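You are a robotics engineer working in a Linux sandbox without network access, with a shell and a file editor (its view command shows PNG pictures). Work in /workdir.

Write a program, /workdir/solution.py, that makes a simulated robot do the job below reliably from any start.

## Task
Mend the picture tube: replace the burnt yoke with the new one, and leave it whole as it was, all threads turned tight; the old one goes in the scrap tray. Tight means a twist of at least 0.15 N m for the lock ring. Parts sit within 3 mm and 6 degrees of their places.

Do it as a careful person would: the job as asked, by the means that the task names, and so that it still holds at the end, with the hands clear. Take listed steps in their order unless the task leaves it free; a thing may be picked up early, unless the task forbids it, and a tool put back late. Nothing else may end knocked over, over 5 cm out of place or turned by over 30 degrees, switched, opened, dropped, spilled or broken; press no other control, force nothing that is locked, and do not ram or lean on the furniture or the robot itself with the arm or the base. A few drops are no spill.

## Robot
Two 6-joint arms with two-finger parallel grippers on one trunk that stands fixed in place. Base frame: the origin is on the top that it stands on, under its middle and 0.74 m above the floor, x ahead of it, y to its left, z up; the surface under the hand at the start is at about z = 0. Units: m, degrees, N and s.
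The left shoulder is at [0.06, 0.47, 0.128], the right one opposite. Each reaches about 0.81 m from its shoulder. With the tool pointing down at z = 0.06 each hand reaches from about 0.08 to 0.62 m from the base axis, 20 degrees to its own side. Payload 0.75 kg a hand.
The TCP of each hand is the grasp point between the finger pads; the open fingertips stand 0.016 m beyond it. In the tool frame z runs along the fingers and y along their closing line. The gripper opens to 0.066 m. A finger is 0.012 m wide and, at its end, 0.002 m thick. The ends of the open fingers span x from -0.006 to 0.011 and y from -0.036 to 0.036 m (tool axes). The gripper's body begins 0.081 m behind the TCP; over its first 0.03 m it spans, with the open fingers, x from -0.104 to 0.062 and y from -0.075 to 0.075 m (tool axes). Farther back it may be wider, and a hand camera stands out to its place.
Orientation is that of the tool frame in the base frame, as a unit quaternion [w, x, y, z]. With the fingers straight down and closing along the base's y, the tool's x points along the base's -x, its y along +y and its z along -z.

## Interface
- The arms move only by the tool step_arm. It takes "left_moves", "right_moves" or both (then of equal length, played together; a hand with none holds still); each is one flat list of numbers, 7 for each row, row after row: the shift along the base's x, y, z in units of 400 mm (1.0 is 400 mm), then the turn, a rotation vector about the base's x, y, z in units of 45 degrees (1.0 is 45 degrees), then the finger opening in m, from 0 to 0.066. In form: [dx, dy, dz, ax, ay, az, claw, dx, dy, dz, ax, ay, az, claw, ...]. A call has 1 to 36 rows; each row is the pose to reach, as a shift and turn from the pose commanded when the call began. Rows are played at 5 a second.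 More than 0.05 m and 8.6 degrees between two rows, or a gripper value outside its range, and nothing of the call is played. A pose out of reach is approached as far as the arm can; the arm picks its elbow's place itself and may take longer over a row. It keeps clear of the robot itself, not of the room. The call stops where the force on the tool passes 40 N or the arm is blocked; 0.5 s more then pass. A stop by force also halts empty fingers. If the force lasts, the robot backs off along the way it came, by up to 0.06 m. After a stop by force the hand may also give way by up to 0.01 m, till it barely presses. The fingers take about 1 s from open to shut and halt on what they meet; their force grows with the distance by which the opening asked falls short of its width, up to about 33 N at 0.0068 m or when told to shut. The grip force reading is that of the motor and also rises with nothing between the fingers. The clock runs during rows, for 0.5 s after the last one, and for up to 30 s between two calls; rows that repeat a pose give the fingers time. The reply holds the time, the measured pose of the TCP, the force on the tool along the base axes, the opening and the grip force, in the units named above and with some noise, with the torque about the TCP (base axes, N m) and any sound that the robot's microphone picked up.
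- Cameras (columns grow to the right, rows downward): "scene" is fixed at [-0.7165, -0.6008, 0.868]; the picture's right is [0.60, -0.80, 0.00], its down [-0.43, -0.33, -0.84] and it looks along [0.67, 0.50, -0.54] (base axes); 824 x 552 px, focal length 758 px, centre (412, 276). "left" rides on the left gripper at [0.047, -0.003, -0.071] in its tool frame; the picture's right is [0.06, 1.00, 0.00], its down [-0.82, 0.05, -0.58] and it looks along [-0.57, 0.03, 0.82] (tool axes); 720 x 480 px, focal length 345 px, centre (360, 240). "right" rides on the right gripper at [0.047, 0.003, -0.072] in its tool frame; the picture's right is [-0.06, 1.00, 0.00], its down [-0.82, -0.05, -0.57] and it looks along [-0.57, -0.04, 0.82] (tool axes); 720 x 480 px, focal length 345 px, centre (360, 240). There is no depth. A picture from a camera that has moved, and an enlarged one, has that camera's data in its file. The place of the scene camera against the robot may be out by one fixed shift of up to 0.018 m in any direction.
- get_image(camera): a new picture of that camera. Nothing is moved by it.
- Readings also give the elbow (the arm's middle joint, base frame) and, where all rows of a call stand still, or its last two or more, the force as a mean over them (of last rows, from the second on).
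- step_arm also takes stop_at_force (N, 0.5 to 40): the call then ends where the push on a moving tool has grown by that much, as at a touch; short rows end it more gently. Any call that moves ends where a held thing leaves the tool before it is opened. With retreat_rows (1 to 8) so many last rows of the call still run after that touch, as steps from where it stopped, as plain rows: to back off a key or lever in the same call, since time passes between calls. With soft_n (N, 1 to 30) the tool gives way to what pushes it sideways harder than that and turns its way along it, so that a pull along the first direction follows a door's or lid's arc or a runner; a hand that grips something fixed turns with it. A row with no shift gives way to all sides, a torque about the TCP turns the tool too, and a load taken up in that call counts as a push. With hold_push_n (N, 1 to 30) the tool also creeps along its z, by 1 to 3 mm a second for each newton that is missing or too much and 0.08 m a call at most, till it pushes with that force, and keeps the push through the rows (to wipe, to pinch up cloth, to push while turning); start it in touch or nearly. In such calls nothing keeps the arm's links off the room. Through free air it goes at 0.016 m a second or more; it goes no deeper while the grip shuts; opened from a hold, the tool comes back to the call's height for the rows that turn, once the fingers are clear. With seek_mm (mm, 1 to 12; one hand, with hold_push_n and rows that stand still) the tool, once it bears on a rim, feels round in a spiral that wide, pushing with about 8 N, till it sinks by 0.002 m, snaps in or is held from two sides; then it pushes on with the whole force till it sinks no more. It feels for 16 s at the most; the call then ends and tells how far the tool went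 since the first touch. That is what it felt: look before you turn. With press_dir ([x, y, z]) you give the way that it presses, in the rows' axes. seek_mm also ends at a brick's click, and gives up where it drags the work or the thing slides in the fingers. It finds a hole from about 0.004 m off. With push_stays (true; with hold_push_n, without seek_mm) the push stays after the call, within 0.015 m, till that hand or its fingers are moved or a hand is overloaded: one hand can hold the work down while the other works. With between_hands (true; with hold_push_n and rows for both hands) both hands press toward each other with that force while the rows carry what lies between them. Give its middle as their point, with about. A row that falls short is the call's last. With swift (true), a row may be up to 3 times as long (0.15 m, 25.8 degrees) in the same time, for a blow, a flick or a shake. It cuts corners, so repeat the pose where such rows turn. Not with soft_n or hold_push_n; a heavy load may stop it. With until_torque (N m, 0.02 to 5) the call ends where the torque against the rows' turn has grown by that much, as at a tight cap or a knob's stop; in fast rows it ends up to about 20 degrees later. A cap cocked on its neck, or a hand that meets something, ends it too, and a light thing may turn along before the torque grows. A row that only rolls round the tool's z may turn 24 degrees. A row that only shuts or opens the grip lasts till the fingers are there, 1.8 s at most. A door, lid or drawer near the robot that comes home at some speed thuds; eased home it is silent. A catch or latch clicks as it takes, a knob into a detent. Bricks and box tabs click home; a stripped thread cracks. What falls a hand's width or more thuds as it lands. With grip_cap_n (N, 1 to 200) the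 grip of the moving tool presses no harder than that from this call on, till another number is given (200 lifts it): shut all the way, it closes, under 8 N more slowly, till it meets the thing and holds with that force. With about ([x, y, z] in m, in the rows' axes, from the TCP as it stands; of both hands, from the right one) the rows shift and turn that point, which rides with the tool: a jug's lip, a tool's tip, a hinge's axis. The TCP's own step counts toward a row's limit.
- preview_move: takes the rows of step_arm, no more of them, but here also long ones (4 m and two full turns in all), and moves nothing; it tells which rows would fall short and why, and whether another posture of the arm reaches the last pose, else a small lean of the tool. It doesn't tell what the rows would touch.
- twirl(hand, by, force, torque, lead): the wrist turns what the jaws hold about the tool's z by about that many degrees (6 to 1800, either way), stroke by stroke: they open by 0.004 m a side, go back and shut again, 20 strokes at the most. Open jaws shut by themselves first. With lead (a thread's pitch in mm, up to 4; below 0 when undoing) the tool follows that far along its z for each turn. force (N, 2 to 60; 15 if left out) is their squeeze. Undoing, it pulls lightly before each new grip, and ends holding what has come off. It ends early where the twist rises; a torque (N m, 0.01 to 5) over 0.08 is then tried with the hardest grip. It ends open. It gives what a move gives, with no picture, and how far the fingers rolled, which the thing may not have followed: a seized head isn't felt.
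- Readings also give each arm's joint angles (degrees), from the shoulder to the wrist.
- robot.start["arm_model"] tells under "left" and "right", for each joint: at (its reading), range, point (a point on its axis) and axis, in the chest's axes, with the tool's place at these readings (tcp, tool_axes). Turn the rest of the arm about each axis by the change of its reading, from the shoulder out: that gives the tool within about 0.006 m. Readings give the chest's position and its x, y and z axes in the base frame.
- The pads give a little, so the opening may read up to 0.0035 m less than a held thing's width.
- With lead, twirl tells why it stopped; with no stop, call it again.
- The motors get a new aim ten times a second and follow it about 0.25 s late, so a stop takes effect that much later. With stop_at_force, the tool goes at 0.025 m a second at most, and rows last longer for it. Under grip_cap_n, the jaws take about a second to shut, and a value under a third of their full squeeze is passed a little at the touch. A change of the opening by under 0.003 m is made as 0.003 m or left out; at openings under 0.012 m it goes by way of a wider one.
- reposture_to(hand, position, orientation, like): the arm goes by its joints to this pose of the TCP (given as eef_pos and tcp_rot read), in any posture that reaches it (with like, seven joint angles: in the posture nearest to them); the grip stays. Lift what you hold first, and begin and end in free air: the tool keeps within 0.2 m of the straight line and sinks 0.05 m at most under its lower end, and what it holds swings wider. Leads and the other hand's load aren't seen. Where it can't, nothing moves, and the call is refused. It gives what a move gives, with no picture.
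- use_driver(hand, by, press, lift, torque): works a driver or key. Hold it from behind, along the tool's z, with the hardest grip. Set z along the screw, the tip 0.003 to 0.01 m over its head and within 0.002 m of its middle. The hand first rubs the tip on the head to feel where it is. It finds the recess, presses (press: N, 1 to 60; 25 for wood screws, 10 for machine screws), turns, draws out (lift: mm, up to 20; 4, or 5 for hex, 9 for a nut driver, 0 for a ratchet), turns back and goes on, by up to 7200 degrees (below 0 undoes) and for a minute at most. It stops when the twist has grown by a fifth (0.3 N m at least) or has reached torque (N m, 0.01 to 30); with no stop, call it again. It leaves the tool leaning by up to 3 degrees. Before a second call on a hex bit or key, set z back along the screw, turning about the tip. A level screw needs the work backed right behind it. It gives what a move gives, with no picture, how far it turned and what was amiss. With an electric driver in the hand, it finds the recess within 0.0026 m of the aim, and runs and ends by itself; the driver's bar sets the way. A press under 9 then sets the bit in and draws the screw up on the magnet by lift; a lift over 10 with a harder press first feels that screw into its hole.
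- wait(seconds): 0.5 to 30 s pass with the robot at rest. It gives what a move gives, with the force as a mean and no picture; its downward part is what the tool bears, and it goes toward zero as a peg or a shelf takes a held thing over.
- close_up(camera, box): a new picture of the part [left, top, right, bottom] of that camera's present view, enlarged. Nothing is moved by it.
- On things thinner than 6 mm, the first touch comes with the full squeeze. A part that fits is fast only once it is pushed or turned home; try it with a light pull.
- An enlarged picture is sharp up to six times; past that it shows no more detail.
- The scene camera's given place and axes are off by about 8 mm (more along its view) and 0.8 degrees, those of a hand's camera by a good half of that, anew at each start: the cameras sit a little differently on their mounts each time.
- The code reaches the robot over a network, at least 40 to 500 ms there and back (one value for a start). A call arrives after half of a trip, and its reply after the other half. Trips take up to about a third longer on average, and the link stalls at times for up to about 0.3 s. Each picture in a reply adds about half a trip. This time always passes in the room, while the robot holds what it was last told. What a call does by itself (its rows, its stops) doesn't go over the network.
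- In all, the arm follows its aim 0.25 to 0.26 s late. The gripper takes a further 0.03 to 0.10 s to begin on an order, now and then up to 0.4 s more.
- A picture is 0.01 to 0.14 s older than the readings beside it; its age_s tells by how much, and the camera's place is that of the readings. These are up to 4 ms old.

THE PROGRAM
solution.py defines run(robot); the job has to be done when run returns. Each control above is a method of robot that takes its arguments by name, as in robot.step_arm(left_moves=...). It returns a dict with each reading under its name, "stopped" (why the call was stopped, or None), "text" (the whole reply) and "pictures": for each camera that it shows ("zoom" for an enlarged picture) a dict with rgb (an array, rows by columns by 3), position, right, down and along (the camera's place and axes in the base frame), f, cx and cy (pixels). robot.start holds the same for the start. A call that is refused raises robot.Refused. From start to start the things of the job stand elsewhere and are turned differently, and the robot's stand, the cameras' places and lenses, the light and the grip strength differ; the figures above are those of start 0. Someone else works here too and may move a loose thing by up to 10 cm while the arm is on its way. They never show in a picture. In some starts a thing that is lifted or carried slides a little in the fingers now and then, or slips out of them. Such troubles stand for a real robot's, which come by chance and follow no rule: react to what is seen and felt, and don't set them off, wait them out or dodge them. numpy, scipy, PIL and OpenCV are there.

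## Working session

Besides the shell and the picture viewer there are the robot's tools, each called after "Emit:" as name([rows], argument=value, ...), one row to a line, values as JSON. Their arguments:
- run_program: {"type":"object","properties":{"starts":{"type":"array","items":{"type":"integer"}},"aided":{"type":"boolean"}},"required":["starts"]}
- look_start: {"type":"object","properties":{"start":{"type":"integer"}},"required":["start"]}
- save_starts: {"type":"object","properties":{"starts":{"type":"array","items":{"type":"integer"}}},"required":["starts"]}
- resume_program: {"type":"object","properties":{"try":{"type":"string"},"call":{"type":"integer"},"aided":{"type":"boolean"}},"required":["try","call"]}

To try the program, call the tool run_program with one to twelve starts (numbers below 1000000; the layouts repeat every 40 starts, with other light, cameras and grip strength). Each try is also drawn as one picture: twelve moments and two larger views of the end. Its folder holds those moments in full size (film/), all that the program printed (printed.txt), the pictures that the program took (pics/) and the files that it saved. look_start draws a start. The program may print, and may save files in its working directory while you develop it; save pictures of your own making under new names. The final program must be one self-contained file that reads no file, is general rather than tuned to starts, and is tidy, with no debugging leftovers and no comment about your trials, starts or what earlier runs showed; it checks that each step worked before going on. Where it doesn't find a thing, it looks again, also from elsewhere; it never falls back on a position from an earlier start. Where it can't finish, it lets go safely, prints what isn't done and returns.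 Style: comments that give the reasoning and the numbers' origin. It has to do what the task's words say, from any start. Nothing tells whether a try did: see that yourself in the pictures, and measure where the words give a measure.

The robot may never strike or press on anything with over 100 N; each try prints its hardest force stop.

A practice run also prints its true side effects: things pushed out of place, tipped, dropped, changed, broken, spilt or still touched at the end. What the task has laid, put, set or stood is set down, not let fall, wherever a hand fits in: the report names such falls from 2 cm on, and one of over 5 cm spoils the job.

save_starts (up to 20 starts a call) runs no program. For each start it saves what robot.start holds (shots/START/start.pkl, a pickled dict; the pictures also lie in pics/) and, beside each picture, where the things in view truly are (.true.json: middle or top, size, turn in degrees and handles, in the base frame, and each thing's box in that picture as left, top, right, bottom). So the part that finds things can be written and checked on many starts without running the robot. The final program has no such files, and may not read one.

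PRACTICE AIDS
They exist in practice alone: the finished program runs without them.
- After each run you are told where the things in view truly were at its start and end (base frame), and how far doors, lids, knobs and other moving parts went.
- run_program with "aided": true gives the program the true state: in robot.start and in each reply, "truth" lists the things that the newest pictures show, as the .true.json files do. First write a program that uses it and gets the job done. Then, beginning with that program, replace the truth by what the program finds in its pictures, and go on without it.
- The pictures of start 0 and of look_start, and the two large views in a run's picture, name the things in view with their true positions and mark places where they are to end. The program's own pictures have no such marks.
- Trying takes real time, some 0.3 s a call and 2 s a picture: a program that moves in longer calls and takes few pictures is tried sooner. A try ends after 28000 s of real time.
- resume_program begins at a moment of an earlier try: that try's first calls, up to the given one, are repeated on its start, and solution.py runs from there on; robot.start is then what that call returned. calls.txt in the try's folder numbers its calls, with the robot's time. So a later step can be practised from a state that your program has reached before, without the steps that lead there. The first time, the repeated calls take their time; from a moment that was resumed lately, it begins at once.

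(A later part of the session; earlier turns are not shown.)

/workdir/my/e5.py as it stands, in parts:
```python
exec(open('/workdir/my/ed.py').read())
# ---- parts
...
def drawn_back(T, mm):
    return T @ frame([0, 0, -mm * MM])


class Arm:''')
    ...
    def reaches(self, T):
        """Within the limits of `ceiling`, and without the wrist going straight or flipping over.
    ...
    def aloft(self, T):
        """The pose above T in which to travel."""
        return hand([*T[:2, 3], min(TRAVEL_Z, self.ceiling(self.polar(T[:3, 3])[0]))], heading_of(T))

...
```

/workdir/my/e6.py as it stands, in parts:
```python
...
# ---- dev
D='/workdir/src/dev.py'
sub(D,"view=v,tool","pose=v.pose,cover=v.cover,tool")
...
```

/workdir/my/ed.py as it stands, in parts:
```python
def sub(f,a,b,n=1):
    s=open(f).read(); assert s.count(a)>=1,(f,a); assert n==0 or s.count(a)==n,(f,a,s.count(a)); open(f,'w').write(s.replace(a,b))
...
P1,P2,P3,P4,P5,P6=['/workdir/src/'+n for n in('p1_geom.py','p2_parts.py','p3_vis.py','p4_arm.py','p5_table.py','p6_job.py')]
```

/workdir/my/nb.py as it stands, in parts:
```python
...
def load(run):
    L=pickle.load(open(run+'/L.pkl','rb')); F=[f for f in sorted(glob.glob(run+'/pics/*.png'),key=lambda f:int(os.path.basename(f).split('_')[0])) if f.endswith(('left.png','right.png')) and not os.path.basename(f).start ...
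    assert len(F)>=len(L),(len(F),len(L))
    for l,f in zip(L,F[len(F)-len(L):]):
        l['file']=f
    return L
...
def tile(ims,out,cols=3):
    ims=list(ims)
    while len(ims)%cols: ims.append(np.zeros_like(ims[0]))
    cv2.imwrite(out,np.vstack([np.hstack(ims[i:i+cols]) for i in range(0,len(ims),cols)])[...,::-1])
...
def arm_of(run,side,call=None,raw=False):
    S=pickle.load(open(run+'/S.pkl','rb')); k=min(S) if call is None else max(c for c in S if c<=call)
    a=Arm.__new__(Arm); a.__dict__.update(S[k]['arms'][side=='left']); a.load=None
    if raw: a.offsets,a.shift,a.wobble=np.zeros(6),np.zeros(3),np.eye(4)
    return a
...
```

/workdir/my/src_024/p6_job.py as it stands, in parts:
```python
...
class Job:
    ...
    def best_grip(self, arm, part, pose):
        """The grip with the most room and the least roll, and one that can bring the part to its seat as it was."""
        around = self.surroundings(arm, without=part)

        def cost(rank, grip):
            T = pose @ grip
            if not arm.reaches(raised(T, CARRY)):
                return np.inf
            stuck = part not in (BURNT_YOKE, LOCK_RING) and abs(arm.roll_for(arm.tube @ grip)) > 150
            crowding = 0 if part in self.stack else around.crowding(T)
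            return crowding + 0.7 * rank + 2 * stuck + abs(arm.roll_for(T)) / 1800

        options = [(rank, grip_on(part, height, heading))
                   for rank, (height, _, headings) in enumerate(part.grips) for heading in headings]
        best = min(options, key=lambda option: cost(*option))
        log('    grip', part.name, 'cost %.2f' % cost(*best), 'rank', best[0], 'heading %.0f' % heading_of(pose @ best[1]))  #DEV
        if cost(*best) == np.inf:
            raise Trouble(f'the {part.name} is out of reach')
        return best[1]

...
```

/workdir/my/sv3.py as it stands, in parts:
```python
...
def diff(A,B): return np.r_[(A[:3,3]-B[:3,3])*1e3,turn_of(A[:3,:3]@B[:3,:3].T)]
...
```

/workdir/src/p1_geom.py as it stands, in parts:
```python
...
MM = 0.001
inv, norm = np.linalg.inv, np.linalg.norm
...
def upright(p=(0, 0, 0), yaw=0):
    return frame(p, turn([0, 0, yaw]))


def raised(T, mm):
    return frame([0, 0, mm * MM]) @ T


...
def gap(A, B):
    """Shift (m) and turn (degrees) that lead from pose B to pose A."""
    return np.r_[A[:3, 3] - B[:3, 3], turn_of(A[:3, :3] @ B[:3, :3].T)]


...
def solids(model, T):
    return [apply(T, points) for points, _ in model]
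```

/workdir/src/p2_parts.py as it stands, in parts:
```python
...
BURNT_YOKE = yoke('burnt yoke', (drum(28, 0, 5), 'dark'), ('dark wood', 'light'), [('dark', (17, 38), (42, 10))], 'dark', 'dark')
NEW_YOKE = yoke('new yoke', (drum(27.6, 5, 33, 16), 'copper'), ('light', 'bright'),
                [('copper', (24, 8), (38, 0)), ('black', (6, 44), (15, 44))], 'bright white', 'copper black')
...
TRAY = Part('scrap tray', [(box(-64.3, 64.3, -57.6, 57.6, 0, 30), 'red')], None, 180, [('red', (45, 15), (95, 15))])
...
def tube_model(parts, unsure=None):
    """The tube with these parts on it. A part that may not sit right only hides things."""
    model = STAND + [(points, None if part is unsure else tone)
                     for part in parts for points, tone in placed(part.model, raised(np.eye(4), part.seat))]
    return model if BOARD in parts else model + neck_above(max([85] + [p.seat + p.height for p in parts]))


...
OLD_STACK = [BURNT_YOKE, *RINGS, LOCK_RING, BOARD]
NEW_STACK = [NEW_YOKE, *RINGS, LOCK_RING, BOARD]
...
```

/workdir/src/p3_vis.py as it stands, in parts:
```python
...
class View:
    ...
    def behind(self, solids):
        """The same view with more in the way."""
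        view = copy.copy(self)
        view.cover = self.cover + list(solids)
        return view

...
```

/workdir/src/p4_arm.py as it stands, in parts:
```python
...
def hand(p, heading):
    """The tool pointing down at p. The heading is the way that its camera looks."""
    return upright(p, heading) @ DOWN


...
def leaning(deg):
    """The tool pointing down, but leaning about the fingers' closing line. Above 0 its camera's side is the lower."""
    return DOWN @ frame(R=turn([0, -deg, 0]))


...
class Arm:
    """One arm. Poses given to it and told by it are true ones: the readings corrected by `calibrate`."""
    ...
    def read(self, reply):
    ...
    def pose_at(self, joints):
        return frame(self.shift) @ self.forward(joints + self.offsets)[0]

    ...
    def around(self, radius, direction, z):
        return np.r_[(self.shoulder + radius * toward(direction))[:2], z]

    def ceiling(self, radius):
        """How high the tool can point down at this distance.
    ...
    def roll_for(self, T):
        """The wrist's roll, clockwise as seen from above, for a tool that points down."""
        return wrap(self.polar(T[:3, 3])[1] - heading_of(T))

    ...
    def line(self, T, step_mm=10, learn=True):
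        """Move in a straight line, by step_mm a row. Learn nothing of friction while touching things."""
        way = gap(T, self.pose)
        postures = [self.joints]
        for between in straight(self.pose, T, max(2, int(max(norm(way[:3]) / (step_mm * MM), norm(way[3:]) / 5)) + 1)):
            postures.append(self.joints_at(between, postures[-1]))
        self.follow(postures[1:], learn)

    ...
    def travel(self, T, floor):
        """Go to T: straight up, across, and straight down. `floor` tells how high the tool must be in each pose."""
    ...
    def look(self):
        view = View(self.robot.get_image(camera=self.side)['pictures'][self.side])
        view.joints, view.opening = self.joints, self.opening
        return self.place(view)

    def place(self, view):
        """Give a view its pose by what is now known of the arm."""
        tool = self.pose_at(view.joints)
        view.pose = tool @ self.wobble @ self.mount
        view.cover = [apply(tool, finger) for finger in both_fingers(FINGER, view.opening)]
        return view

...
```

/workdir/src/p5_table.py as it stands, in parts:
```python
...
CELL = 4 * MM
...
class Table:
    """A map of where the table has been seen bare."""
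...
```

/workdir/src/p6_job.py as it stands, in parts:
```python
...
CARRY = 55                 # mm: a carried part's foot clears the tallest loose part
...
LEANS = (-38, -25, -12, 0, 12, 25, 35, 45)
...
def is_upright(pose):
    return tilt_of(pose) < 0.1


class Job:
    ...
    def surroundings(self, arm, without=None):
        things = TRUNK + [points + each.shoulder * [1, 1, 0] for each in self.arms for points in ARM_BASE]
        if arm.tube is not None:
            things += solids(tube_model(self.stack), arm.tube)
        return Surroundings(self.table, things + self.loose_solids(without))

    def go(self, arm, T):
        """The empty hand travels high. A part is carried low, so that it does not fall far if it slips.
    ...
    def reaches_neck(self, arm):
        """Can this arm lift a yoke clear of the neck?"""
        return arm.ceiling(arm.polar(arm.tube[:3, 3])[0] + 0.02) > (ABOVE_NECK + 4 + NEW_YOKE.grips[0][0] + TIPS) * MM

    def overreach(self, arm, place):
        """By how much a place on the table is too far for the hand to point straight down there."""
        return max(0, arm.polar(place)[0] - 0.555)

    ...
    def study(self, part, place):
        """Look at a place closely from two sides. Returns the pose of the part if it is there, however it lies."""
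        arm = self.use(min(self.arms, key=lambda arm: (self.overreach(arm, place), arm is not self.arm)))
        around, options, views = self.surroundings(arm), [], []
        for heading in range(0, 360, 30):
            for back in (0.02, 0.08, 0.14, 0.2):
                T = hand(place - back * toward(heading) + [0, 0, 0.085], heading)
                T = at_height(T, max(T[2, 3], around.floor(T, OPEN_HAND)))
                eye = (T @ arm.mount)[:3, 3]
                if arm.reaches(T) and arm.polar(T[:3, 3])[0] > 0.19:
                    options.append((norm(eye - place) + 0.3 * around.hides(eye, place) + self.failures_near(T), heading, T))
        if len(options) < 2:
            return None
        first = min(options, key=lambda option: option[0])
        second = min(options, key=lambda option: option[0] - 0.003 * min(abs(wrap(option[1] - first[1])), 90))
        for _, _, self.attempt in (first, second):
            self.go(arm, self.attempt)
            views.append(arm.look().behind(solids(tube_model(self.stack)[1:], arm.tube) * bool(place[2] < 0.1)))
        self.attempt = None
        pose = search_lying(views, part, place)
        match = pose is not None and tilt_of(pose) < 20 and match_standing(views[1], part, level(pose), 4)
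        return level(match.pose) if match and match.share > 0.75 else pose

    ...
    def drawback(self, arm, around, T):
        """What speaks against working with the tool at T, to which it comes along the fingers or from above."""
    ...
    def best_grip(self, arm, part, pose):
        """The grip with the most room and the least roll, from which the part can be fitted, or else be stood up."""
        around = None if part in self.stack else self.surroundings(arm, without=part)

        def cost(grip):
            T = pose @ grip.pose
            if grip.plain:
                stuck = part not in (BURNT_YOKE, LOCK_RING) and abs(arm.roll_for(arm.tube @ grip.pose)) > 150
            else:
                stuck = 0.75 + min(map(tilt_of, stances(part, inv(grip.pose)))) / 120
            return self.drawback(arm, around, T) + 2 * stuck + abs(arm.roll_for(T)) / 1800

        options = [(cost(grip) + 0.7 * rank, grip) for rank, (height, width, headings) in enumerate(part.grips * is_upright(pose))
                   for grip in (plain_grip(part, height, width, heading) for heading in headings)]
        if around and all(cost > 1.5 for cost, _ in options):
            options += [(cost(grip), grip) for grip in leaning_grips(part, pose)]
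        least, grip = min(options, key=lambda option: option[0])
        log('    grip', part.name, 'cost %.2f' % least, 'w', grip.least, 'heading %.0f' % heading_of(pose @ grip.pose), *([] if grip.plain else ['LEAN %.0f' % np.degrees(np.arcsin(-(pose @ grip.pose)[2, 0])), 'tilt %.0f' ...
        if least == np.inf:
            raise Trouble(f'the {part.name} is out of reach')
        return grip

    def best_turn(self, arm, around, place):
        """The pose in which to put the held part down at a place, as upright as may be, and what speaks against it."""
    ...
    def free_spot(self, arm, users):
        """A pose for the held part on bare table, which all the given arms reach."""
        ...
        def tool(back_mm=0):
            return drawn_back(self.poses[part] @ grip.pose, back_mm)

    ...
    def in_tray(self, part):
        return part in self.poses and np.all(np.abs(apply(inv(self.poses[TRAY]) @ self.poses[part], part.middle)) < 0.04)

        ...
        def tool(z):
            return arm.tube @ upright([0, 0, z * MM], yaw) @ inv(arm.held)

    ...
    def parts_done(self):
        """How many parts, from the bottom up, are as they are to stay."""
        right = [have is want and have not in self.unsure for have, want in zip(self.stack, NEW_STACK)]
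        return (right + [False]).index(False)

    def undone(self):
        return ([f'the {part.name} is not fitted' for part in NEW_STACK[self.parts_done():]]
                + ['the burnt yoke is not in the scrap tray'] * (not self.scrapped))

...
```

```bash
cd /workdir && cat src/dev.py src/x3.py; cat my/nb.py; cat my/i2.py; cat my/j3.py my/j4.py
```

```text
# ---- development wrapper
import pickle,time,traceback
np.set_printoptions(precision=2,suppress=True,linewidth=220,legacy='1.25')
LOG=open('log.txt','w'); PICS=[]; CALLS=[0]; VERBOSE=True; SPY=[None]
def log(*x): print('[%d]'%CALLS[0],*x,file=LOG,flush=True)
def mmdeg(g): return np.r_[g[:3]*1e3,g[3:]].round(1)
class Spy:
    def __init__(s,robot): s.r=robot; s.start=robot.start; s.Refused=robot.Refused; s.truth=robot.start.get('truth'); SPY[0]=s
    def __getattr__(s,name):
        def f(**kw):
            CALLS[0]+=1
            r=getattr(s.r,name)(**kw)
            if r.get('truth'): s.truth=r['truth']
            extra=[l for l in r['text'].split('\n') if l.strip() and not l.startswith(('left','right','chest','t:'))]
            if name not in('get_image','close_up') and (extra or r['stopped']): log('   >>',name,' | '.join(extra)[:300],'|',r['stopped'] if str(r['stopped'])[:30] not in r['text'] else '')
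            return r
        return f
_look=Arm.look
def look(self,tag=''):
    v=_look(self)
    PICS.append(dict(call=CALLS[0],tag=tag,side=self.side,pose=v.pose,cover=v.cover,tool=self.pose,f=v.f,opening=self.opening,truth=self.robot.truth,joints=self.joints,tube=self.tube,load=self.load and self.load.name,held=self.held)); return v
Arm.look=look
def note(what,part,pose,arm=None):
    if part is None: return
    name=part.name.replace(' ring',' magnet ring') if part in RINGS else part.name
    t=[t for t in SPY[0].truth or [] if t['name']==name and 'centre' in t]
    log('  *',what,part.name,None if pose is None else (pose[:3,3]*1e3).round(1),None if pose is None else '%.1f'%yaw_of(pose)+' T%.0f'%tilt_of(pose)*(not is_upright(pose)),'w %.1f'%(arm.opening*1e3) if arm else '','| last truth',*([t[0]['centre'][:2],t[0]['foot_top_z'][0],t[0]['yaw'],t[0]['tilt']] if t else []))
PARTS={p.name:p for p in OLD_STACK+[NEW_YOKE,TRAY]}; PARTS[None]=None; STATES={}; RESUME=None; JOB=[None]
def nm(p): return p and p.name
def checkpoint(job):
    STATES[CALLS[0]]=dict(call=CALLS[0],arms=[{**{k:copy.deepcopy(v) for k,v in a.__dict__.items() if k not in('robot','load')},'load':nm(a.load)} for a in job.arms],worker=job.arms.index(job.worker),arm=job.arms.index(job.arm),
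        stack=[p.name for p in job.stack],unsure=[p.name for p in job.unsure],part=nm(job.part),lost=job.lost,scrapped=job.scrapped,poses={p.name:T for p,T in job.poses.items()},votes=job.table.votes.astype(np.int8))
def restore(job):
    R=RESUME
    if not R: return False
    for a,d in zip(job.arms,R['arms']): a.__dict__.update(d); a.load=PARTS[a.load]
    job.worker=job.arms[R['worker']]; job.arm=job.arms[R['arm']]; job.stack=[PARTS[n] for n in R['stack']]; job.unsure={PARTS[n] for n in R['unsure']}; job.poses={PARTS[n]:T for n,T in R['poses'].items()}
    job.part=PARTS[R['part']]; job.lost=R['lost']; job.scrapped=R['scrapped']
    job.table.votes=R['votes']*1.; CALLS[0]=R['call']; return True
_run=run
def run(robot):
    if RESUME: Arm.__init__=lambda s,r,side: s.__dict__.update(robot=r,load=None)
    try: _run(robot)
    except Exception: log('CRASH',traceback.format_exc()); print('CRASH',traceback.format_exc().split('\n')[-2])
    finally:
        job=JOB[0]
        pickle.dump(PICS,open('L.pkl','wb')); pickle.dump(job.table.votes,open('T.pkl','wb'))
        pickle.dump(STATES,open('S.pkl','wb'))

# ---- drop experiment
RNG=np.random.default_rng(int(abs(time.time()*1000))%100000); DROP=[None]
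_play=Arm.play
def play(self,aims,**o):
    if DROP[0] is None or not self.load: return _play(self,aims,**o)
    z=np.array([a[2,3] for a in aims]); p=np.array([a[:2,3] for a in aims]); d=norm(p-self.tube[:2,3],axis=1)
    ok=[i for i in range(1,min(len(aims),33)) if DROP[0][0]<=d[i]<=DROP[0][1]] or [min(len(aims)//2,32)]
    k=int(RNG.choice(ok)); DROP[0]=None; aims=aims[:k+2]; part=self.load
    rows=[np.r_[gap(T,self.aim)/[0.4,0.4,0.4,45,45,45],0 if i<k-1 else WIDE_OPEN] for i,T in enumerate(aims)]
    log('DROP',part.name,'dist %.0f'%(d[k]*1e3),'foot %.0f'%((aims[k]@self.held)[2,3]*1e3))
    self.call('step_arm',**{self.side+'_moves':np.ravel(rows).tolist()}); self.aim=self.tcp if self.stopped else aims[-1]; self.claw=WIDE_OPEN; self.load=None
    raise Mishap('dropped')
Arm.play=play
def true_of(part):
    name=part.name.replace(' ring',' magnet ring') if part in RINGS else part.name
    t=[t for t in SPY[0].truth or [] if t['name']==name and 'centre' in t]; return t[0] if t else None
def study(job,arm,part):
    arm.pause(); arm.line(arm.aloft(arm.pose)); arm.take_aim()
    r,d=arm.polar(arm.pose[:3,3]); t=None
    for rr,dd,roll in ((r-.06,d,0),(r-.06,d,100),(r-.06,d,-100),(.3,job.inward(arm),150)):
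        job.go(arm,arm.aloft(hand(arm.around(np.clip(rr,.15,.42),dd,0),dd-roll))); arm.look('far '+part.name); t=true_of(part)
        if t: break
    log('REST',part.name,t and (t['centre'],t['yaw'],t['tilt'],'dist %.0f'%(1e3*norm(np.array(t['centre'][:2])-arm.tube[:2,3]))))
    if not t: return
    c=np.array(t['centre']); on_neck=norm(c[:2]-arm.tube[:2,3])<.02 and c[2]>.08
    if c[2]>-.01:
        d=arm.polar(c)[1]
        for roll in (50,-60):
            T=hand(c*[1,1,0]+[0,0,c[2]+.085],d-roll); T=at_height(T,max(T[2,3],job.surroundings(arm).floor(hand_points(.066))(T)))
            if arm.reaches(T): job.go(arm,T); arm.look('near '+part.name)
    if on_neck: job.stack.append(part)
    elif c[2]>-.01: job.poses[part]=upright(c-[0,0,part.height*MM/2],t['yaw'])
def work(job):
    job.survey(); arm=job.use(job.worker); tries=0
    while job.stack and tries<9:
        part=job.part=job.stack[-1]; tries+=1; checkpoint(job)
        try:
            job.take_from_tube(arm,part); pose=job.free_spot(arm,job.arms if part is BURNT_YOKE and job.worker is job.arms[0] else [arm]); DROP[0]=(.025,.13); job.hover(arm,pose)
        except Mishap as m:
            log('!!!',m); DROP[0]=None
            if arm.load in job.stack or part in job.stack: job.get_clear(); continue
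            if arm.load: arm.grip(WIDE_OPEN)
            study(job,arm,part)
    job.part=NEW_YOKE
    for _ in range(2):
        try:
            job.take_from_table(arm,NEW_YOKE); job.see_load(arm); DROP[0]=(.03,.13); job.go(arm,raised(arm.tube,200)@inv(arm.held))
        except Mishap as m:
            log('!!!',m); DROP[0]=None
            if NEW_YOKE in job.poses: break
            arm.grip(WIDE_OPEN); study(job,arm,NEW_YOKE); t=true_of(NEW_YOKE)
            if not t or t['tilt']>3 or t['centre'][2]>.025: break
Job.work=work
import pickle,glob,os,sys,time
exec(open('/workdir/src/p1_geom.py').read()); exec(open('/workdir/src/p2_parts.py').read()); exec(open('/workdir/src/p3_vis.py').read()); exec(open('/workdir/src/p4_arm.py').read())
np.set_printoptions(precision=2,suppress=True,linewidth=220)
def load(run):
    L=pickle.load(open(run+'/L.pkl','rb')); F=[f for f in sorted(glob.glob(run+'/pics/*.png'),key=lambda f:int(os.path.basename(f).split('_')[0])) if f.endswith(('left.png','right.png')) and not os.path.basename(f).startswith('000')]
    assert len(F)>=len(L),(len(F),len(L))
    for l,f in zip(L,F[len(F)-len(L):]):
        l['file']=f
    return L
def view_of(l):
    raw=cv2.imread(l['file'])[...,::-1]; v=View(dict(rgb=raw,f=l['f'],cx=360,cy=240),l['pose'],l['cover']); v.raw=raw; return v
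def oldview(l):
    v=View(l['pic'],pose_of_camera(l['pic'])@l.get('shift',np.eye(4))); v.raw=l['pic']['rgb']
    if 'T' in l: v.cover=[apply(l['T'],f) for f in both_fingers(FINGER,l['w'])]
    return v
def truth(l,name):
    t=[t for t in l['truth'] or [] if t['name']==name]
    return upright([*t[0]['centre'][:2],t[0]['foot_top_z'][0]],t[0]['yaw']) if t else None
def draw(v,model,T,pad=12,W=600,H=450,focus=None):
    p=v.project(np.vstack([x[0] for x in placed(focus or model,T)])); lo=np.clip(p.min(0)-pad,0,v.size-2).astype(int); hi=np.clip(p.max(0)+pad,lo+2,v.size).astype(int)
    s=min(W/(hi[0]-lo[0]),H/(hi[1]-lo[1]),6)
    im=cv2.resize(np.ascontiguousarray(v.raw[lo[1]:hi[1],lo[0]:hi[0]]),None,fx=s,fy=s,interpolation=cv2.INTER_CUBIC)
    for k,P,N in outline(v,model,T):
        at=v.project(apply(T,P)); off,c=find_edges(v,at,N,model[k][1],2.5*(v.f/345)**.7)
        for (x,y),g in zip((at-lo+.5)*s-.5,(np.abs(off)<1.5*(v.f/345)**.7)&(c>.3)): cv2.circle(im,(int(x*8),int(y*8)),9,(0,255,255) if g else (255,0,255),-1,cv2.LINE_AA,3)
    c=np.zeros((H,W,3),np.uint8); im=im[:H,:W]; c[:im.shape[0],:im.shape[1]]=im; return c
def tile(ims,out,cols=3):
    ims=list(ims)
    while len(ims)%cols: ims.append(np.zeros_like(ims[0]))
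    cv2.imwrite(out,np.vstack([np.hstack(ims[i:i+cols]) for i in range(0,len(ims),cols)])[...,::-1])
def bundle(items,D,free,iters=2,reach=3):
    """items: dict(view,model,T,sd=(mm,deg))"""
    for it in range(iters):
        obs=[]
        for I in items:
            v=I['view']; m=I['model'](D); O=[]; T=I['T']
            for k,(pts,tone) in enumerate(m): pass
            for k,P,N in outline(v,m,T):
                at=v.project(apply(T,P)); off,c=find_edges(v,at,N,m[k][1],reach*(v.f/345)**.7); g=c>.33
                if not g.any(): continue
                # express P as a blend of the two hull points it lies between
                V=m[k][0]; h=cv2.convexHull(v.project(apply(T,V)).astype(np.float32),returnPoints=False)[:,0]; b=np.roll(h,-1); d=V[b]-V[h]
                t=np.clip(np.einsum('ijk,jk->ij',P[:,None]-V[h],d)/(np.sum(d*d,1)+1e-18),0,1); e=np.argmin(norm(V[h]+t[...,None]*d-P[:,None],axis=2),1)
                O.append((k,h[e][g],b[e][g],t[np.arange(len(e)),e][g],(at+N*off[:,None])[g],N[g]))
            obs.append(O)
        x0=np.array([D[k] for k in free],float); nf=len(free)
        def pose(I,y): T=I['T']; return frame(T[:3,3]+y[:3]*MM,turn(y[3:])@T[:3,:3])
        def res(z):
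            d={**D,**dict(zip(free,z))}; R=[]
            for I,O,y in zip(items,obs,z[nf:].reshape(-1,6)):
                m=I['model'](d); T=pose(I,y)
                R+=[np.sum((I['view'].project(apply(T,m[k][0][a]+(m[k][0][b]-m[k][0][a])*t[:,None]))-E)*N,1)/(I['view'].f/345)**.5 for k,a,b,t,E,N in O]
                R.append(mm(gap(T,I.setdefault('T0',I['T'])))/np.r_[np.broadcast_to(I['sd'][0],3),np.broadcast_to(I['sd'][1],3)])
            return np.concatenate(R+[(z[:nf]-x0)/3])
        f=least_squares(res,np.r_[x0,np.zeros(6*len(items))],loss='cauchy',f_scale=0.8,max_nfev=12)
        D={**D,**dict(zip(free,f.x))}; se=np.sqrt(np.diag(inv(f.jac.T@f.jac)))*.5
        for I,y in zip(items,f.x[nf:].reshape(-1,6)): I['T']=pose(I,y)
    print('med %.2f'%np.median(np.abs(f.fun)),', '.join('%s=%.2f(%.2f)'%(k,D[k],s) for k,s in zip(free,se)))
    return D
def mm(g): return np.r_[g[:3]*1e3,g[3:]]
def up(m,z): return [(p+[0,0,z*MM],t) for p,t in m]

VERBOSE=False
def log(*a): pass
def note(*a): pass
def mmdeg(g): return np.r_[g[:3]*1e3,g[3:]].round(1)
exec(open('/workdir/src/p5_table.py').read()); exec(open('/workdir/src/p6_job.py').read())
def at(L,call): return [l for l in L if l['call']==call][0]
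def arm_of(run,side,call=None,raw=False):
    S=pickle.load(open(run+'/S.pkl','rb')); k=min(S) if call is None else max(c for c in S if c<=call)
    a=Arm.__new__(Arm); a.__dict__.update(S[k]['arms'][side=='left']); a.load=None
    if raw: a.offsets,a.shift,a.wobble=np.zeros(6),np.zeros(3),np.eye(4)
    return a
def view_for(a,l):
    v=view_of(l); v.joints,v.opening=l['joints'],l['opening']; return a.place(v)
exec(open('/workdir/my/nb.py').read())
PARTS={p.name:p for p in OLD_STACK+[NEW_YOKE,TRAY]}
def job_of(run):
    S=pickle.load(open(run+'/S.pkl','rb')); R=S[min(S)]
    job=Job.__new__(Job); job.arms=[arm_of(run,s) for s in('right','left')]; job.table=Table(); job.stack=list(OLD_STACK); job.unsure=set()
    job.worker=job.arms[R['worker']]; job.arm=job.arms[R['arm']]; job.poses={PARTS[n]:T for n,T in R['poses'].items()}
    if 'votes' in R: job.table.votes=R['votes']*1.
    else:
        job.table.votes=cv2.resize((R['bare']-R['covered'])*1.,(450,250),interpolation=cv2.INTER_NEAREST)
        job.table.votes[job.table.near(job.poses[NEW_YOKE][:3,3],48)]=1
        job.arms[1].agree_on(job.arms[0].tube)
    return job
PATHS=[]
def follow(self,postures,learn=True):
    PATHS.append(np.array([self.pose_at(j)[:3,3] for j in postures])); self.joints=postures[-1]
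Arm.follow=follow
if __name__=='__main__':
  ims=[]
  for r in sys.argv[1:]:
    job=job_of(r); PATHS.clear(); t=time.time(); out=[]; carried=[]
    for part in OLD_STACK[::-1]:
        arm=next((a for a in job.arms if part is BURNT_YOKE and job.reaches_neck(a) and job.reaches_place(a,job.poses[TRAY])),job.worker)
        pose=raised(arm.tube,part.seat); g=job.best_grip(arm,part,pose); arm.opening=.066
        job.go(arm,raised(arm.tube,196)@g); arm.load,arm.held,arm.opening=part,inv(g),part.grips[0][1]*MM; job.stack.remove(part)
        if part is BURNT_YOKE and job.reaches_place(arm,job.poses[TRAY]): spot=job.best_turn(arm,job.surroundings(arm,TRAY),job.poses[TRAY][:3,3])[1]
        else: spot=job.free_spot(arm,job.arms if part is BURNT_YOKE else [arm])
        c=job.surroundings(arm).crowding(spot@g)
        job.go(arm,raised(spot@g,CARRY)); P=PATHS[-1]; carried.append(P); foot=P[:,2]+arm.held[2,3]*0-g[2,3]
        out.append('%s c%.2f n%d hi%d top%.0f'%(part.name[:5],c,len(P),(foot>.11).sum(),foot.max()*1e3)); job.poses[part]=spot; arm.load=None
    print(r[4:],'%.1fs'%(time.time()-t),' | '.join(out))
    a=job.surroundings(job.worker); im=np.zeros((250,450,3),np.uint8); im[a.room>0]=(200,230,200); im[a.unknown>0]=(90,90,90); k=a.known[0]; im[k>0]=np.clip(np.c_[80+k[k>0]*900,k[k>0]*600,k[k>0]*0],0,255)
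    im=cv2.resize(im,None,fx=3,fy=3,interpolation=cv2.INTER_NEAREST)
    for P in carried:
        for p in P: cv2.circle(im,tuple(((p[1::-1]-job.table.origin[::-1])/CELL*3).astype(int).tolist()),2,(0,0,255) if p[2]<.15 else (255,0,255),-1)
    ims.append(im[::-1,::-1][130:700,200:1150])
  tile(ims,'my/a.png',2)
exec(open('/workdir/my/nb.py').read())
def tname(n): return n.replace(' ring',' magnet ring') if n.split()[0] in('red','green','blue') else n
PARTS={p.name:p for p in OLD_STACK+[NEW_YOKE]}
def cases():
    for d in sorted(glob.glob('runs/022_*')):
        if not os.path.exists(d+'/L.pkl'): continue
        L=load(d); cur=None
        for l in L:
            if l['tag'].startswith(('far','near')):
                name=l['tag'].split(' ',1)[1]; t=[t for t in l['truth'] or [] if t['name']==tname(name) and 'centre' in t]
                yield d[9:],l,PARTS[name],t[0] if t else None
if __name__=='__main__':
    ims=[]
    for d,l,part,t in cases():
        if t and l['tag'].startswith('near') and 4<t['tilt'] and (t['tilt']<176 or part not in RINGS):
            v=view_of(l); c=np.array(t['centre']); T=frame(c)
            im=draw(v,[],T,pad=15,W=260,H=220,focus=[(drum(36,-30,30),None)]); cv2.putText(im,'%s/%d t%d z%d'%(d[5:],l['call'],t['tilt'],c[2]*1e3),(5,18),0,.55,(0,0,255),2); ims.append(im)
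    print(len(ims)); tile(ims[:30],'my/a.png',6)
exec(open('/workdir/my/j3.py').read().split("if __name__")[0])
def log(*a): print(*a,end=' ')
C=list(cases()); ims=[]
for (d,l,part,t),(d2,l2,p2,t2) in zip(C,C[1:]):
    if t and l['tag'].startswith('near') and l2['tag']==l['tag'] and 4<t['tilt'] and (t['tilt']<176 or part not in RINGS):
        vs=[view_of(l),view_of(l2)]; c=np.array(t['centre']); t0=time.time()
        print(d,l['call'],'true',t['tilt'],c*1e3,end='')
        P=search_lying(vs,part,np.r_[c[:2],.004 if c[2]<.1 else .16])
        m=match_standing(vs[0],part,frame(np.r_[c[:2],0])); print('%.1fs'%(time.time()-t0),'standing',m and round(m.share,2))
        if P is not None:
            for v in vs: ims.append(draw(v,facing(v,part,P),P,pad=20,W=260,H=220))
tile(ims[:30],'my/a.png',6)
```

```bash
cd /workdir && cat my/ed.py my/reg.py my/resume.py; cat my/last.sh my/ctx.sh; python3 my/j4.py 2>&1 | cut -c1-220
```

```text
def sub(f,a,b,n=1):
    s=open(f).read(); assert s.count(a)>=1,(f,a); assert n==0 or s.count(a)==n,(f,a,s.count(a)); open(f,'w').write(s.replace(a,b))
def between(f,a,b,new):
    s=open(f).read(); assert s.count(a)==1,(f,a,s.count(a)); i=s.index(a); j=s.index(b,i); open(f,'w').write(s[:i]+new+s[j:])
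P1,P2,P3,P4,P5,P6=['/workdir/src/'+n for n in('p1_geom.py','p2_parts.py','p3_vis.py','p4_arm.py','p5_table.py','p6_job.py')]
exec(open('/workdir/my/nb.py').read())
import collections,multiprocessing
NAMES={'red magnet ring':RINGS[0],'green magnet ring':RINGS[1],'blue magnet ring':RINGS[2],'lock ring':LOCK_RING,'neck board':BOARD,'new yoke':NEW_YOKE,'burnt yoke':BURNT_YOKE}
want=sys.argv[1].split(',')
def one(run):
    out=[]; seen=collections.Counter()
    for l in load(run)[20:]:
        v=None
        for t in l['truth'] or []:
            part=NAMES.get(t['name'])
            if part is None or 'centre' not in t or not any(w in t['name'] for w in want) or t['foot_top_z'][0]>0.006 or t['tilt']>3 or l['load']==part.name: continue
            v=v or view_of(l); T=upright([*t['centre'][:2],t['foot_top_z'][0]],t['yaw'])
            px=v.project(apply(T,drum(part.radius+8,0,part.height,sides=12)))
            d=norm(T[:3,3]-v.pose[:3,3])
            if d>0.45 or not v.inside(px).all() or v.pick(v.silhouette(v.cover,2),px).any() or l['load']: continue
            key=(part.name,d>0.25); seen[key]+=1
            if seen[key]>6: continue
            m=best_of(search(v,part,T[:3,3]+[0.021,-0.013,0],0.06,T[2,3]))
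            e=None if m is None else wrap(yaw_of(m.pose)-t['yaw'],part.symmetry)
            out.append((run[5:],l['call'],part.name,d,e,m and m.share))
    return out
with multiprocessing.Pool(2) as p: R=sum(p.map(one,sorted(r for r in glob.glob('runs/021_*') if not r.endswith('t3'))),[])
for name in sorted({r[2] for r in R}):
    for far in (0,1):
        S=[r for r in R if r[2]==name and (r[3]>0.25)==far]
        if S: print(name,'far' if far else 'near',len(S),'none',[(r[0][9:],r[1]) for r in S if r[4] is None],'bad',[(r[0][9:],r[1],round(r[4])) for r in S if r[4] is not None and abs(r[4])>7],'sd %.1f'%np.std([r[4] for r in S if r[4] is not None and abs(r[4])<=7]))
import sys,pickle,zlib,base64,os
os.system('bash /workdir/my/build.sh '+' '.join(sys.argv[3:]))
S=pickle.load(open(sys.argv[1]+'/S.pkl','rb'))[int(sys.argv[2])]
open('/workdir/solution.py','a').write("import zlib,base64\nRESUME=pickle.loads(zlib.decompress(base64.b64decode(%r)))\n"%base64.b64encode(zlib.compress(pickle.dumps(S))))
cd /workdir; R=${1:-$(ls -d runs/* | tail -1)}; echo $R; grep -v -e ' follow ' -e '  feel [0-9-]' $R/log.txt | tr -s ' ' | sed 's/\[ /[/g;s/ \]/]/g;s/array//g' | cut -c1-${W:-190}
# ctx.sh run regex before after [max]
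cd /workdir; W=${W:-170} bash my/last.sh runs/$1 | sed 's/tube \(0\.[0-9]*\) \[[^]]*\]/tube \1/;s/[(),]//g;s/ last truth//' | grep -v -e '^ File' -e '^ [~^]' | grep -E -m ${5:-1} -B$3 -A$4 "$2"
start15 74 true 180 [-63. 338.  12.]    lying neck board 0.95 0.93 [ 0 60 54] [ 0 59 53] tilt 177 [-64. 339.  14.] 2.6s standing None
start15 275 true 90 [151. 137.  19.]    lying green ring 0.97 0.97 [58] [58] tilt 90 [151. 137.  19.] 1.4s standing None
start18 86 true 180 [ 167. -379.   12.]    lying neck board 0.95 0.93 [ 0 59 55] [ 0 60 51] tilt 175 [ 169. -382.   13.] 2.6s standing None
start18 140 true 180 [ 126. -261.    6.]    lying lock ring 0.89 0.85 [ 0 49 43] [ 0 45 40] tilt 4 [ 128. -262.    6.] 1.9s standing 0.86
start3 67 true 46 [  80. -293.   17.]    lying neck board 1.00 0.83 [ 0 39  0] [ 0 44  0] tilt 46 [  90. -300.   18.] 2.8s standing None
start4 65 true 180 [  52. -303.   12.]    lying neck board 0.95 0.91 [ 0 60 54] [ 0 60 49] tilt 177 [  54. -301.   12.] 2.6s standing None
start4 142 true 90 [ 122. -212.   19.]    lying blue ring 0.92 0.92 [55] [55] tilt 90 [ 122. -210.   20.] 1.5s standing None
start4 230 true 11 [  81. -229.   27.]    lying new yoke 0.90 0.98 [ 0 27  0 27  0] [ 0 34  0 25  0] tilt 11 [  81. -227.   25.] 4.5s standing None
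start5 124 true 180 [ 230. -326.    6.]    lying lock ring 1.00 0.76 [ 0 60 48] [ 0 37 37] tilt 13 [ 232. -331.    9.] 1.8s standing 0.9
start5 144 true 23 [ 170. -101.  170.]    lying blue ring 0.87 0.87 [52] [52] tilt 25 [ 174. -104.  171.] 1.4s standing None
start5 219 true 102 [ 165. -231.   25.]    lying new yoke 0.82 0.77 [24 34 26 11 31] [13  8 33  3 51] tilt 103 [ 167. -233.   24.] 4.9s standing None
start6 170 true 180 [  80. -258.    6.]    lying lock ring 1.00 0.93 [ 0 60 47] [ 0 53 36] tilt 5 [  83. -256.    8.] 1.5s standing 0.94
start7 169 true 27 [ 116. -306.   12.]    lying green ring 0.88 0.85 [53] [51] tilt 29 [ 109. -303.   13.] 1.2s standing None
start7 259 true 10 [ 121. -230.   27.]    lying new yoke 0.96 0.90 [ 0 33  0 21  0] [ 0 27  0 30  0] tilt 10 [ 114. -227.   26.] 6.2s standing None
start8 185 true 135 [ 418. -308.   16.]    lying green ring 0.93 0.92 [56] [55] tilt 15 [ 420. -329.   10.] 1.1s standing None
```

```bash
cd /workdir && python3 - <<'E'
exec(open('/workdir/my/ed.py').read())
D='/workdir/src/dev.py'
sub(D,"lost=job.lost,scrapped=job.scrapped,","lost=job.lost,scrapped=job.scrapped,failures=list(job.failures),wrong=job.wrong_way_up,")
sub(D,"job.scrapped=R['scrapped']","job.scrapped=R['scrapped']; job.failures=R['failures']; job.wrong_way_up=R['wrong']")
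sub('/workdir/my/nb.py',"a.load=None\n","a.load=None; a.aim_known=True; a.balked=False; a.lengths=norm(np.diff([*a.points[[1,2,4]],a.tool[:3,3]],axis=0),axis=1)\n")
E
cat > my/i2.py <<'E'
exec(open('/workdir/my/nb.py').read())
PARTS={p.name:p for p in OLD_STACK+[NEW_YOKE,TRAY]}
def job_of(run,call=None):
    S=pickle.load(open(run+'/S.pkl','rb')); R=S[min(S) if call is None else max(c for c in S if c<=call)]
    job=Job.__new__(Job); job.arms=[arm_of(run,s,call) for s in('right','left')]; job.table=Table(); job.stack=[PARTS[n] for n in R['stack']]; job.unsure=set()
    job.worker=job.arms[R['worker']]; job.arm=job.arms[R['arm']]; job.poses={PARTS[n]:T for n,T in R['poses'].items()}
    job.table.votes=R['votes']*1.; job.failures=[]; job.attempt=None; job.wrong_way_up=job.lost=job.scrapped=False; job.part=None
    return job
PATHS=[]; JS=[]
LO=np.array([-175,-104,2,-175,-105,-175]); HI=np.array([175,70,178,175,126,175])
def follow(self,postures,learn=True):
    PATHS.append(np.array([self.pose_at(j)[:3,3] for j in postures])); self.joints=postures[-1]; JS.append(np.array(postures))
    P=np.array(postures)
    if (P<LO).any() or (P>HI).any(): print('LIMIT',self.side,P.min(0),P.max(0))
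Arm.follow=follow
if __name__=='__main__':
  ims=[]
  for r in sys.argv[1:]:
    if not os.path.exists(r+'/S.pkl'): continue
    job=job_of(r); PATHS.clear(); t=time.time(); out=[]; carried=[]
    for part in OLD_STACK[::-1]:
        arm=next((a for a in job.arms if part is BURNT_YOKE and job.reaches_neck(a) and not job.overreach(a,job.poses[TRAY][:3,3])),job.worker)
        pose=raised(arm.tube,part.seat); g=job.best_grip(arm,part,pose).pose; arm.opening=.066
        job.go(arm,raised(arm.tube,196)@g); arm.load,arm.held,arm.opening=part,inv(g),part.grips[0][1]*MM; job.stack.remove(part)
        if part is BURNT_YOKE and not job.overreach(arm,job.poses[TRAY][:3,3]): spot=job.best_turn(arm,job.surroundings(arm),job.poses[TRAY][:3,3]*[1,1,0]+[0,0,.004])[1]
        else: spot=job.free_spot(arm,job.arms if part is BURNT_YOKE else [arm])
        c=job.drawback(arm,job.surroundings(arm),spot@g)
        job.go(arm,raised(spot@g,CARRY)); P=PATHS[-1]; carried.append(P); foot=P[:,2]-g[2,3]
        out.append('%s c%.2f'%(part.name[:5],c)); job.poses[part]=spot; arm.load=None
    for part in NEW_STACK+[BURNT_YOKE]:
        arm=job.worker if part is not BURNT_YOKE else min(job.arms,key=lambda a:job.overreach(a,job.poses[TRAY][:3,3]))
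        if part is BURNT_YOKE and job.in_tray(part): continue
        g=job.best_grip(arm,part,job.poses[part]); T=job.poses[part]@g.pose; out.append('%s %s %.2f'%(part.name[:3],g.plain*1,job.drawback(arm,job.surroundings(arm,part),T))); del job.poses[part]
        if part is BURNT_YOKE:
            arm.load,arm.held=part,inv(g.pose); out.append('tray %.2f'%job.best_turn(arm,job.surroundings(arm),job.poses[TRAY][:3,3]*[1,1,0]+[0,0,.004])[0])
    print(r[5:],'%.1fs'%(time.time()-t),' | '.join(out))
    a=job.surroundings(job.worker); im=np.zeros((250,450,3),np.uint8); im[a.room>0]=(200,230,200); im[a.unknown>0]=(90,90,90); k=a.known[0]; im[k>0]=np.clip(np.c_[80+k[k>0]*900,k[k>0]*600,k[k>0]*0],0,255)
    im=cv2.resize(im,None,fx=3,fy=3,interpolation=cv2.INTER_NEAREST)
    for P in carried:
        for p in P: cv2.circle(im,tuple(((p[1::-1]-job.table.origin[::-1])/CELL*3).astype(int).tolist()),2,(0,0,255) if p[2]<.15 else (255,0,255),-1)
    ims.append(cv2.resize(im[::-1,::-1][130:700,200:1150],None,fx=.6,fy=.6,interpolation=cv2.INTER_AREA))
  tile(ims,'my/a.png',3)
E
python3 my/i2.py runs/024_*
```

```text
Traceback (most recent call last):
  File "/workdir/my/i2.py", line 23, in <module>
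    pose=raised(arm.tube,part.seat); g=job.best_grip(arm,part,pose).pose; arm.opening=.066
                                       ~~~~~~~~~~~~~^^^^^^^^^^^^^^^
  File "<string>", line 325, in best_grip
TypeError: can't multiply sequence by non-int of type 'numpy.bool'
```

```bash
cd /workdir && python3 - <<'E'
exec(open('/workdir/my/ed.py').read())
sub(P6,"enumerate(part.grips * is_upright(pose))\n","enumerate(part.grips)\n")
sub(P6,"for heading in headings)]\n        if around and","for heading in headings) if is_upright(pose)]\n        if around and")
sub(P6,"""            views.append(arm.look().behind(solids(tube_model(self.stack)[1:], arm.tube) * bool(place[2] < 0.1)))
""","""            views.append(arm.look().behind(solids(tube_model(self.stack)[1:], arm.tube) if place[2] < 0.1 else []))
""")
sub(P6,"""        return ([f'the {part.name} is not fitted' for part in NEW_STACK[self.parts_done():]]
                + ['the burnt yoke is not in the scrap tray'] * (not self.scrapped))""","""        left = [f'the {part.name} is not fitted' for part in NEW_STACK[self.parts_done():]]
        return left if self.scrapped else left + ['the burnt yoke is not in the scrap tray']""")
E
python3 my/i2.py runs/024_*
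```

```text
024_start13 7.2s neck  c0.00 | lock  c0.14 | blue  c0.02 | green c0.05 | red r c0.00 | burnt c0.00 | new 1 0.00 | red 1 0.00 | gre 1 0.05 | blu 1 0.02 | loc 1 0.15 | nec 1 0.00 | bur 1 0.00 | tray 0.00
024_start14 7.5s neck  c0.05 | lock  c0.00 | blue  c0.02 | green c0.05 | red r c0.00 | burnt c0.00 | new 1 0.00 | red 1 0.00 | gre 1 0.05 | blu 1 0.02 | loc 1 0.00 | nec 1 0.05 | bur 1 0.00 | tray 0.00
024_start17 7.1s neck  c0.06 | lock  c0.02 | blue  c0.05 | green c0.00 | red r c0.03 | burnt c0.00 | new 1 0.00 | red 1 0.03 | gre 1 0.00 | blu 1 0.05 | loc 1 0.02 | nec 1 0.06 | bur 1 0.00 | tray 0.00
024_start2 7.1s neck  c0.11 | lock  c0.00 | blue  c0.05 | green c0.00 | red r c0.05 | burnt c0.00 | new 1 0.00 | red 1 0.05 | gre 1 0.00 | blu 1 0.05 | loc 1 0.00 | nec 1 0.11 | bur 1 0.00 | tray 0.00
024_start22 7.0s neck  c0.00 | lock  c0.06 | blue  c0.00 | green c0.00 | red r c0.11 | burnt c0.00 | new 1 0.03 | red 1 0.11 | gre 1 0.00 | blu 1 0.00 | loc 1 0.06 | nec 1 0.00
024_start3 8.6s neck  c0.06 | lock  c0.05 | blue  c0.00 | green c0.05 | red r c0.06 | burnt c0.00 | new 1 0.03 | red 1 0.06 | gre 1 0.05 | blu 1 0.00 | loc 1 0.05 | nec 1 0.06 | bur 1 0.00 | tray 0.00
024_start36 6.8s neck  c0.00 | lock  c0.00 | blue  c0.08 | green c0.00 | red r c0.00 | burnt c0.00 | new 1 0.00 | red 1 0.00 | gre 1 0.00 | blu 1 0.08 | loc 1 0.00 | nec 1 0.00
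024_start7 7.6s neck  c0.15 | lock  c0.13 | blue  c0.00 | green c0.03 | red r c0.00 | burnt c0.00 | new 1 0.00 | red 1 0.00 | gre 1 0.03 | blu 1 0.02 | loc 1 0.14 | nec 1 0.15 | bur 1 0.00 | tray 0.00
024_start9 7.3s neck  c0.00 | lock  c0.11 | blue  c0.05 | green c0.08 | red r c0.00 | burnt c0.00 | new 1 0.00 | red 1 0.00 | gre 1 0.08 | blu 1 0.05 | loc 1 0.11 | nec 1 0.00 | bur 1 0.00 | tray 0.00
```

```bash
cd /workdir && cat > my/k1.py <<'E'
exec(open('/workdir/my/i2.py').read().split("if __name__")[0])
job=job_of('runs/024_start13'); rng=np.random.default_rng(0)
for arm in job.arms:
    print(arm.lengths,arm.shoulder,[ (r,round(arm.ceiling(r),3)) for r in (.1,.15,.2,.3,.4,.45,.5,.55,.58,.6)])
    print('ceiling ok',[arm.reaches(arm.aloft(hand(arm.around(r,10,0),10))) for r in (.11,.15,.2,.3,.4,.45,.5,.55,.58)])
    j0=arm.joints.copy(); n=bad=0; low=0
    for i in range(400):
        r=rng.uniform(.08,.7); d=rng.uniform(-100,100); lean=rng.choice(LEANS); h=rng.uniform(0,360)
        T=upright(arm.around(r,d,.02),h)@leaning(lean); A=drawn_back(T,CARRY)
        if not all(arm.reaches(P) for P in (T,A,raised(T,CARRY))): continue
        n+=1; arm.joints=j0; JS.clear(); PATHS.clear()
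        import io,contextlib
        f=io.StringIO()
        with contextlib.redirect_stdout(f):
            arm.travel(A,lambda P:.1); e1=norm(gap(A,arm.pose)*[1e3,1e3,1e3,1,1,1]); arm.line(T); e2=norm(gap(T,arm.pose)*[1e3,1e3,1e3,1,1,1]); arm.line(raised(T,CARRY))
            arm.travel(hand(arm.around(.3,0,.2),0),lambda P:.1)
        zmin=PATHS[0][:,2].min()-A[2,3]; zmin2=PATHS[-1][:,2].min()-raised(T,CARRY)[2,3]
        step=max(np.abs(np.diff(J,axis=0)).max() for J in JS)
        if f.getvalue() or e1>1 or e2>1 or zmin<-.003 or zmin2<-.003 or step>14:
            bad+=1
            if bad<14: print('r %.2f d %.0f lean %d roll %.0f'%(r,d,lean,arm.roll_for(T)),'e %.1f %.1f dz %.0f %.0f step %.0f'%(e1,e2,zmin*1e3,zmin2*1e3,step),f.getvalue()[:150].replace('\n',' '))
    print(n,bad)
E
python3 my/k1.py
```

```text
[0.31 0.3  0.2 ] [ 0.06 -0.47  0.12] [(0.1, np.float64(0.329)), (0.15, np.float64(0.355)), (0.2, np.float64(0.37)), (0.3, np.float64(0.374)), (0.4, np.float64(0.343)), (0.45, np.float64(0.312)), (0.5, np.float64(0.254)), (0.55, np.float64(0.161)), (0.58, np.float64(0.07)), (0.6, np.float64(-0.075))]
ceiling ok [np.True_, np.True_, np.True_, np.True_, np.True_, np.True_, np.True_, np.True_, np.True_]
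r 0.66 d -87 lean 35 roll -30 e 0.0 0.0 dz -140 -150 step 20 LIMIT right [-94.88 -17.24 -41.31   5.11  64.93 -36.52] [ -0.64  93.67 115.33  25.71 107.29  -4.58] LIMIT right [-94.54  93.94 -40.12  24.55  87.47 -3
r 0.59 d -17 lean 35 roll -21 e 0.0 0.0 dz -0 -50 step 11 
r 0.63 d 2 lean 25 roll 4 e 0.0 0.0 dz -145 -150 step 15 LIMIT right [ -0.51 -17.33  25.78   2.51  49.38  -4.53] [  2.64  71.5  115.26   5.13 107.29   1.68] LIMIT right [ -0.33 -10.77  -0.5    3.21  58.05  -
r 0.58 d 34 lean 12 roll 60 e 0.0 0.0 dz -4 -16 step 8 
r 0.62 d 27 lean 45 roll -32 e 0.0 0.0 dz -12 -150 step 14 LIMIT right [ -0.33 -10.77   8.79   5.11  41.55 -65.76] [ 26.04  79.95 106.4   41.99 124.65  -4.34] 
r 0.62 d 40 lean 45 roll -65 e 0.0 0.0 dz -127 -150 step 13 LIMIT right [ -0.33  36.35  10.66   5.09  74.42 -89.55] [ 39.3   79.02  43.79  45.02 131.51  -4.35] 
r 0.59 d 6 lean 25 roll 74 e 0.0 0.0 dz -20 -63 step 11 
r 0.59 d -57 lean -12 roll 105 e 0.0 0.0 dz -11 -23 step 9 
r 0.62 d 88 lean 35 roll -6 e 0.0 0.0 dz -44 -150 step 20 LIMIT right [ -0.33 -10.77  -0.21   5.13  41.63 -14.31] [ 87.96  84.4  113.83  10.35 114.91  -4.34] 
r 0.57 d 18 lean 12 roll -29 e 0.0 0.0 dz -0 -4 step 11 
r 0.57 d -34 lean 12 roll 65 e 0.0 0.0 dz -3 -4 step 11 
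r 0.60 d -73 lean 35 roll 18 e 0.0 0.0 dz -0 -150 step 20 LIMIT right [-72.99 -10.77  18.47 -10.54  42.15  -4.34] [ -0.33  75.15 113.63   5.14  93.47  26.25] 
r 0.65 d 55 lean 35 roll -16 e 0.0 0.0 dz -140 -150 step 16 LIMIT right [ -0.44 -17.28 -51.77   5.12  65.12 -21.33] [ 53.57  98.27 116.    16.87 107.28  -4.56] LIMIT right [ 50.27  98.57 -50.53  16.04  89.12 -2
219 18
[0.31 0.3  0.2 ] [0.08 0.46 0.13] [(0.1, np.float64(0.332)), (0.15, np.float64(0.357)), (0.2, np.float64(0.372)), (0.3, np.float64(0.376)), (0.4, np.float64(0.346)), (0.45, np.float64(0.314)), (0.5, np.float64(0.256)), (0.55, np.float64(0.163)), (0.58, np.float64(0.073)), (0.6, np.float64(-0.073))]
ceiling ok [np.True_, np.True_, np.True_, np.True_, np.True_, np.True_, np.True_, np.True_, np.True_]
r 0.65 d -62 lean 35 roll -24 e 0.0 0.0 dz -138 -148 step 25 LIMIT left [ -2.23 -18.83 -46.92 -17.89  66.04   0.53] [ 67.01  96.26 116.99  -0.38 109.56  27.28] LIMIT left [ 65.3   96.57 -45.75 -17.66  90.89  24.
r 0.61 d -14 lean 25 roll 24 e 0.0 0.0 dz -20 -148 step 19 LIMIT left [ -1.94  35.81  12.02  -0.42  59.48 -29.77] [ 11.74  78.23  60.01  10.64 132.9    1.16] 
r 0.60 d -81 lean -38 roll 102 e 0.0 0.0 dz -74 -148 step 5 LIMIT left [  -1.94  -11.37   26.1   -33.07   66.24 -100.51] [ 89.43  71.27 115.39  -0.4   95.41   1.16] 
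r 0.68 d 51 lean 35 roll 9 e 0.0 0.0 dz -138 -148 step 20 LIMIT left [-55.16 -18.74 -37.66  -0.41  65.88  -9.34] [ -2.35  92.14 118.18   6.31 109.56   0.49] LIMIT left [-55.05  91.01 -35.95   6.04  80.84  -9.
r 0.65 d -82 lean 45 roll -49 e 0.0 0.0 dz -132 -148 step 12 LIMIT left [ -2.21 -18.79 -35.76 -39.57  66.09   0.55] [ 94.1   94.27 117.11  -0.37 109.52  54.46] LIMIT left [ 90.61  94.47 -34.75 -39.23  88.17  51.
r 0.65 d 5 lean 45 roll -23 e 0.0 0.0 dz -132 -148 step 21 LIMIT left [ -5.05 -18.85 -58.61 -21.64  65.99   0.53] [  1.48 104.62 116.89  -0.38 109.6   25.55] LIMIT left [ -0.7  104.3  -57.09 -21.36  84.15  23.
r 0.58 d -70 lean -25 roll 122 e 0.0 0.0 dz -0 -7 step 11 
r 0.59 d -91 lean 35 roll 15 e 0.0 0.0 dz 0 -58 step 11 
217 8
```

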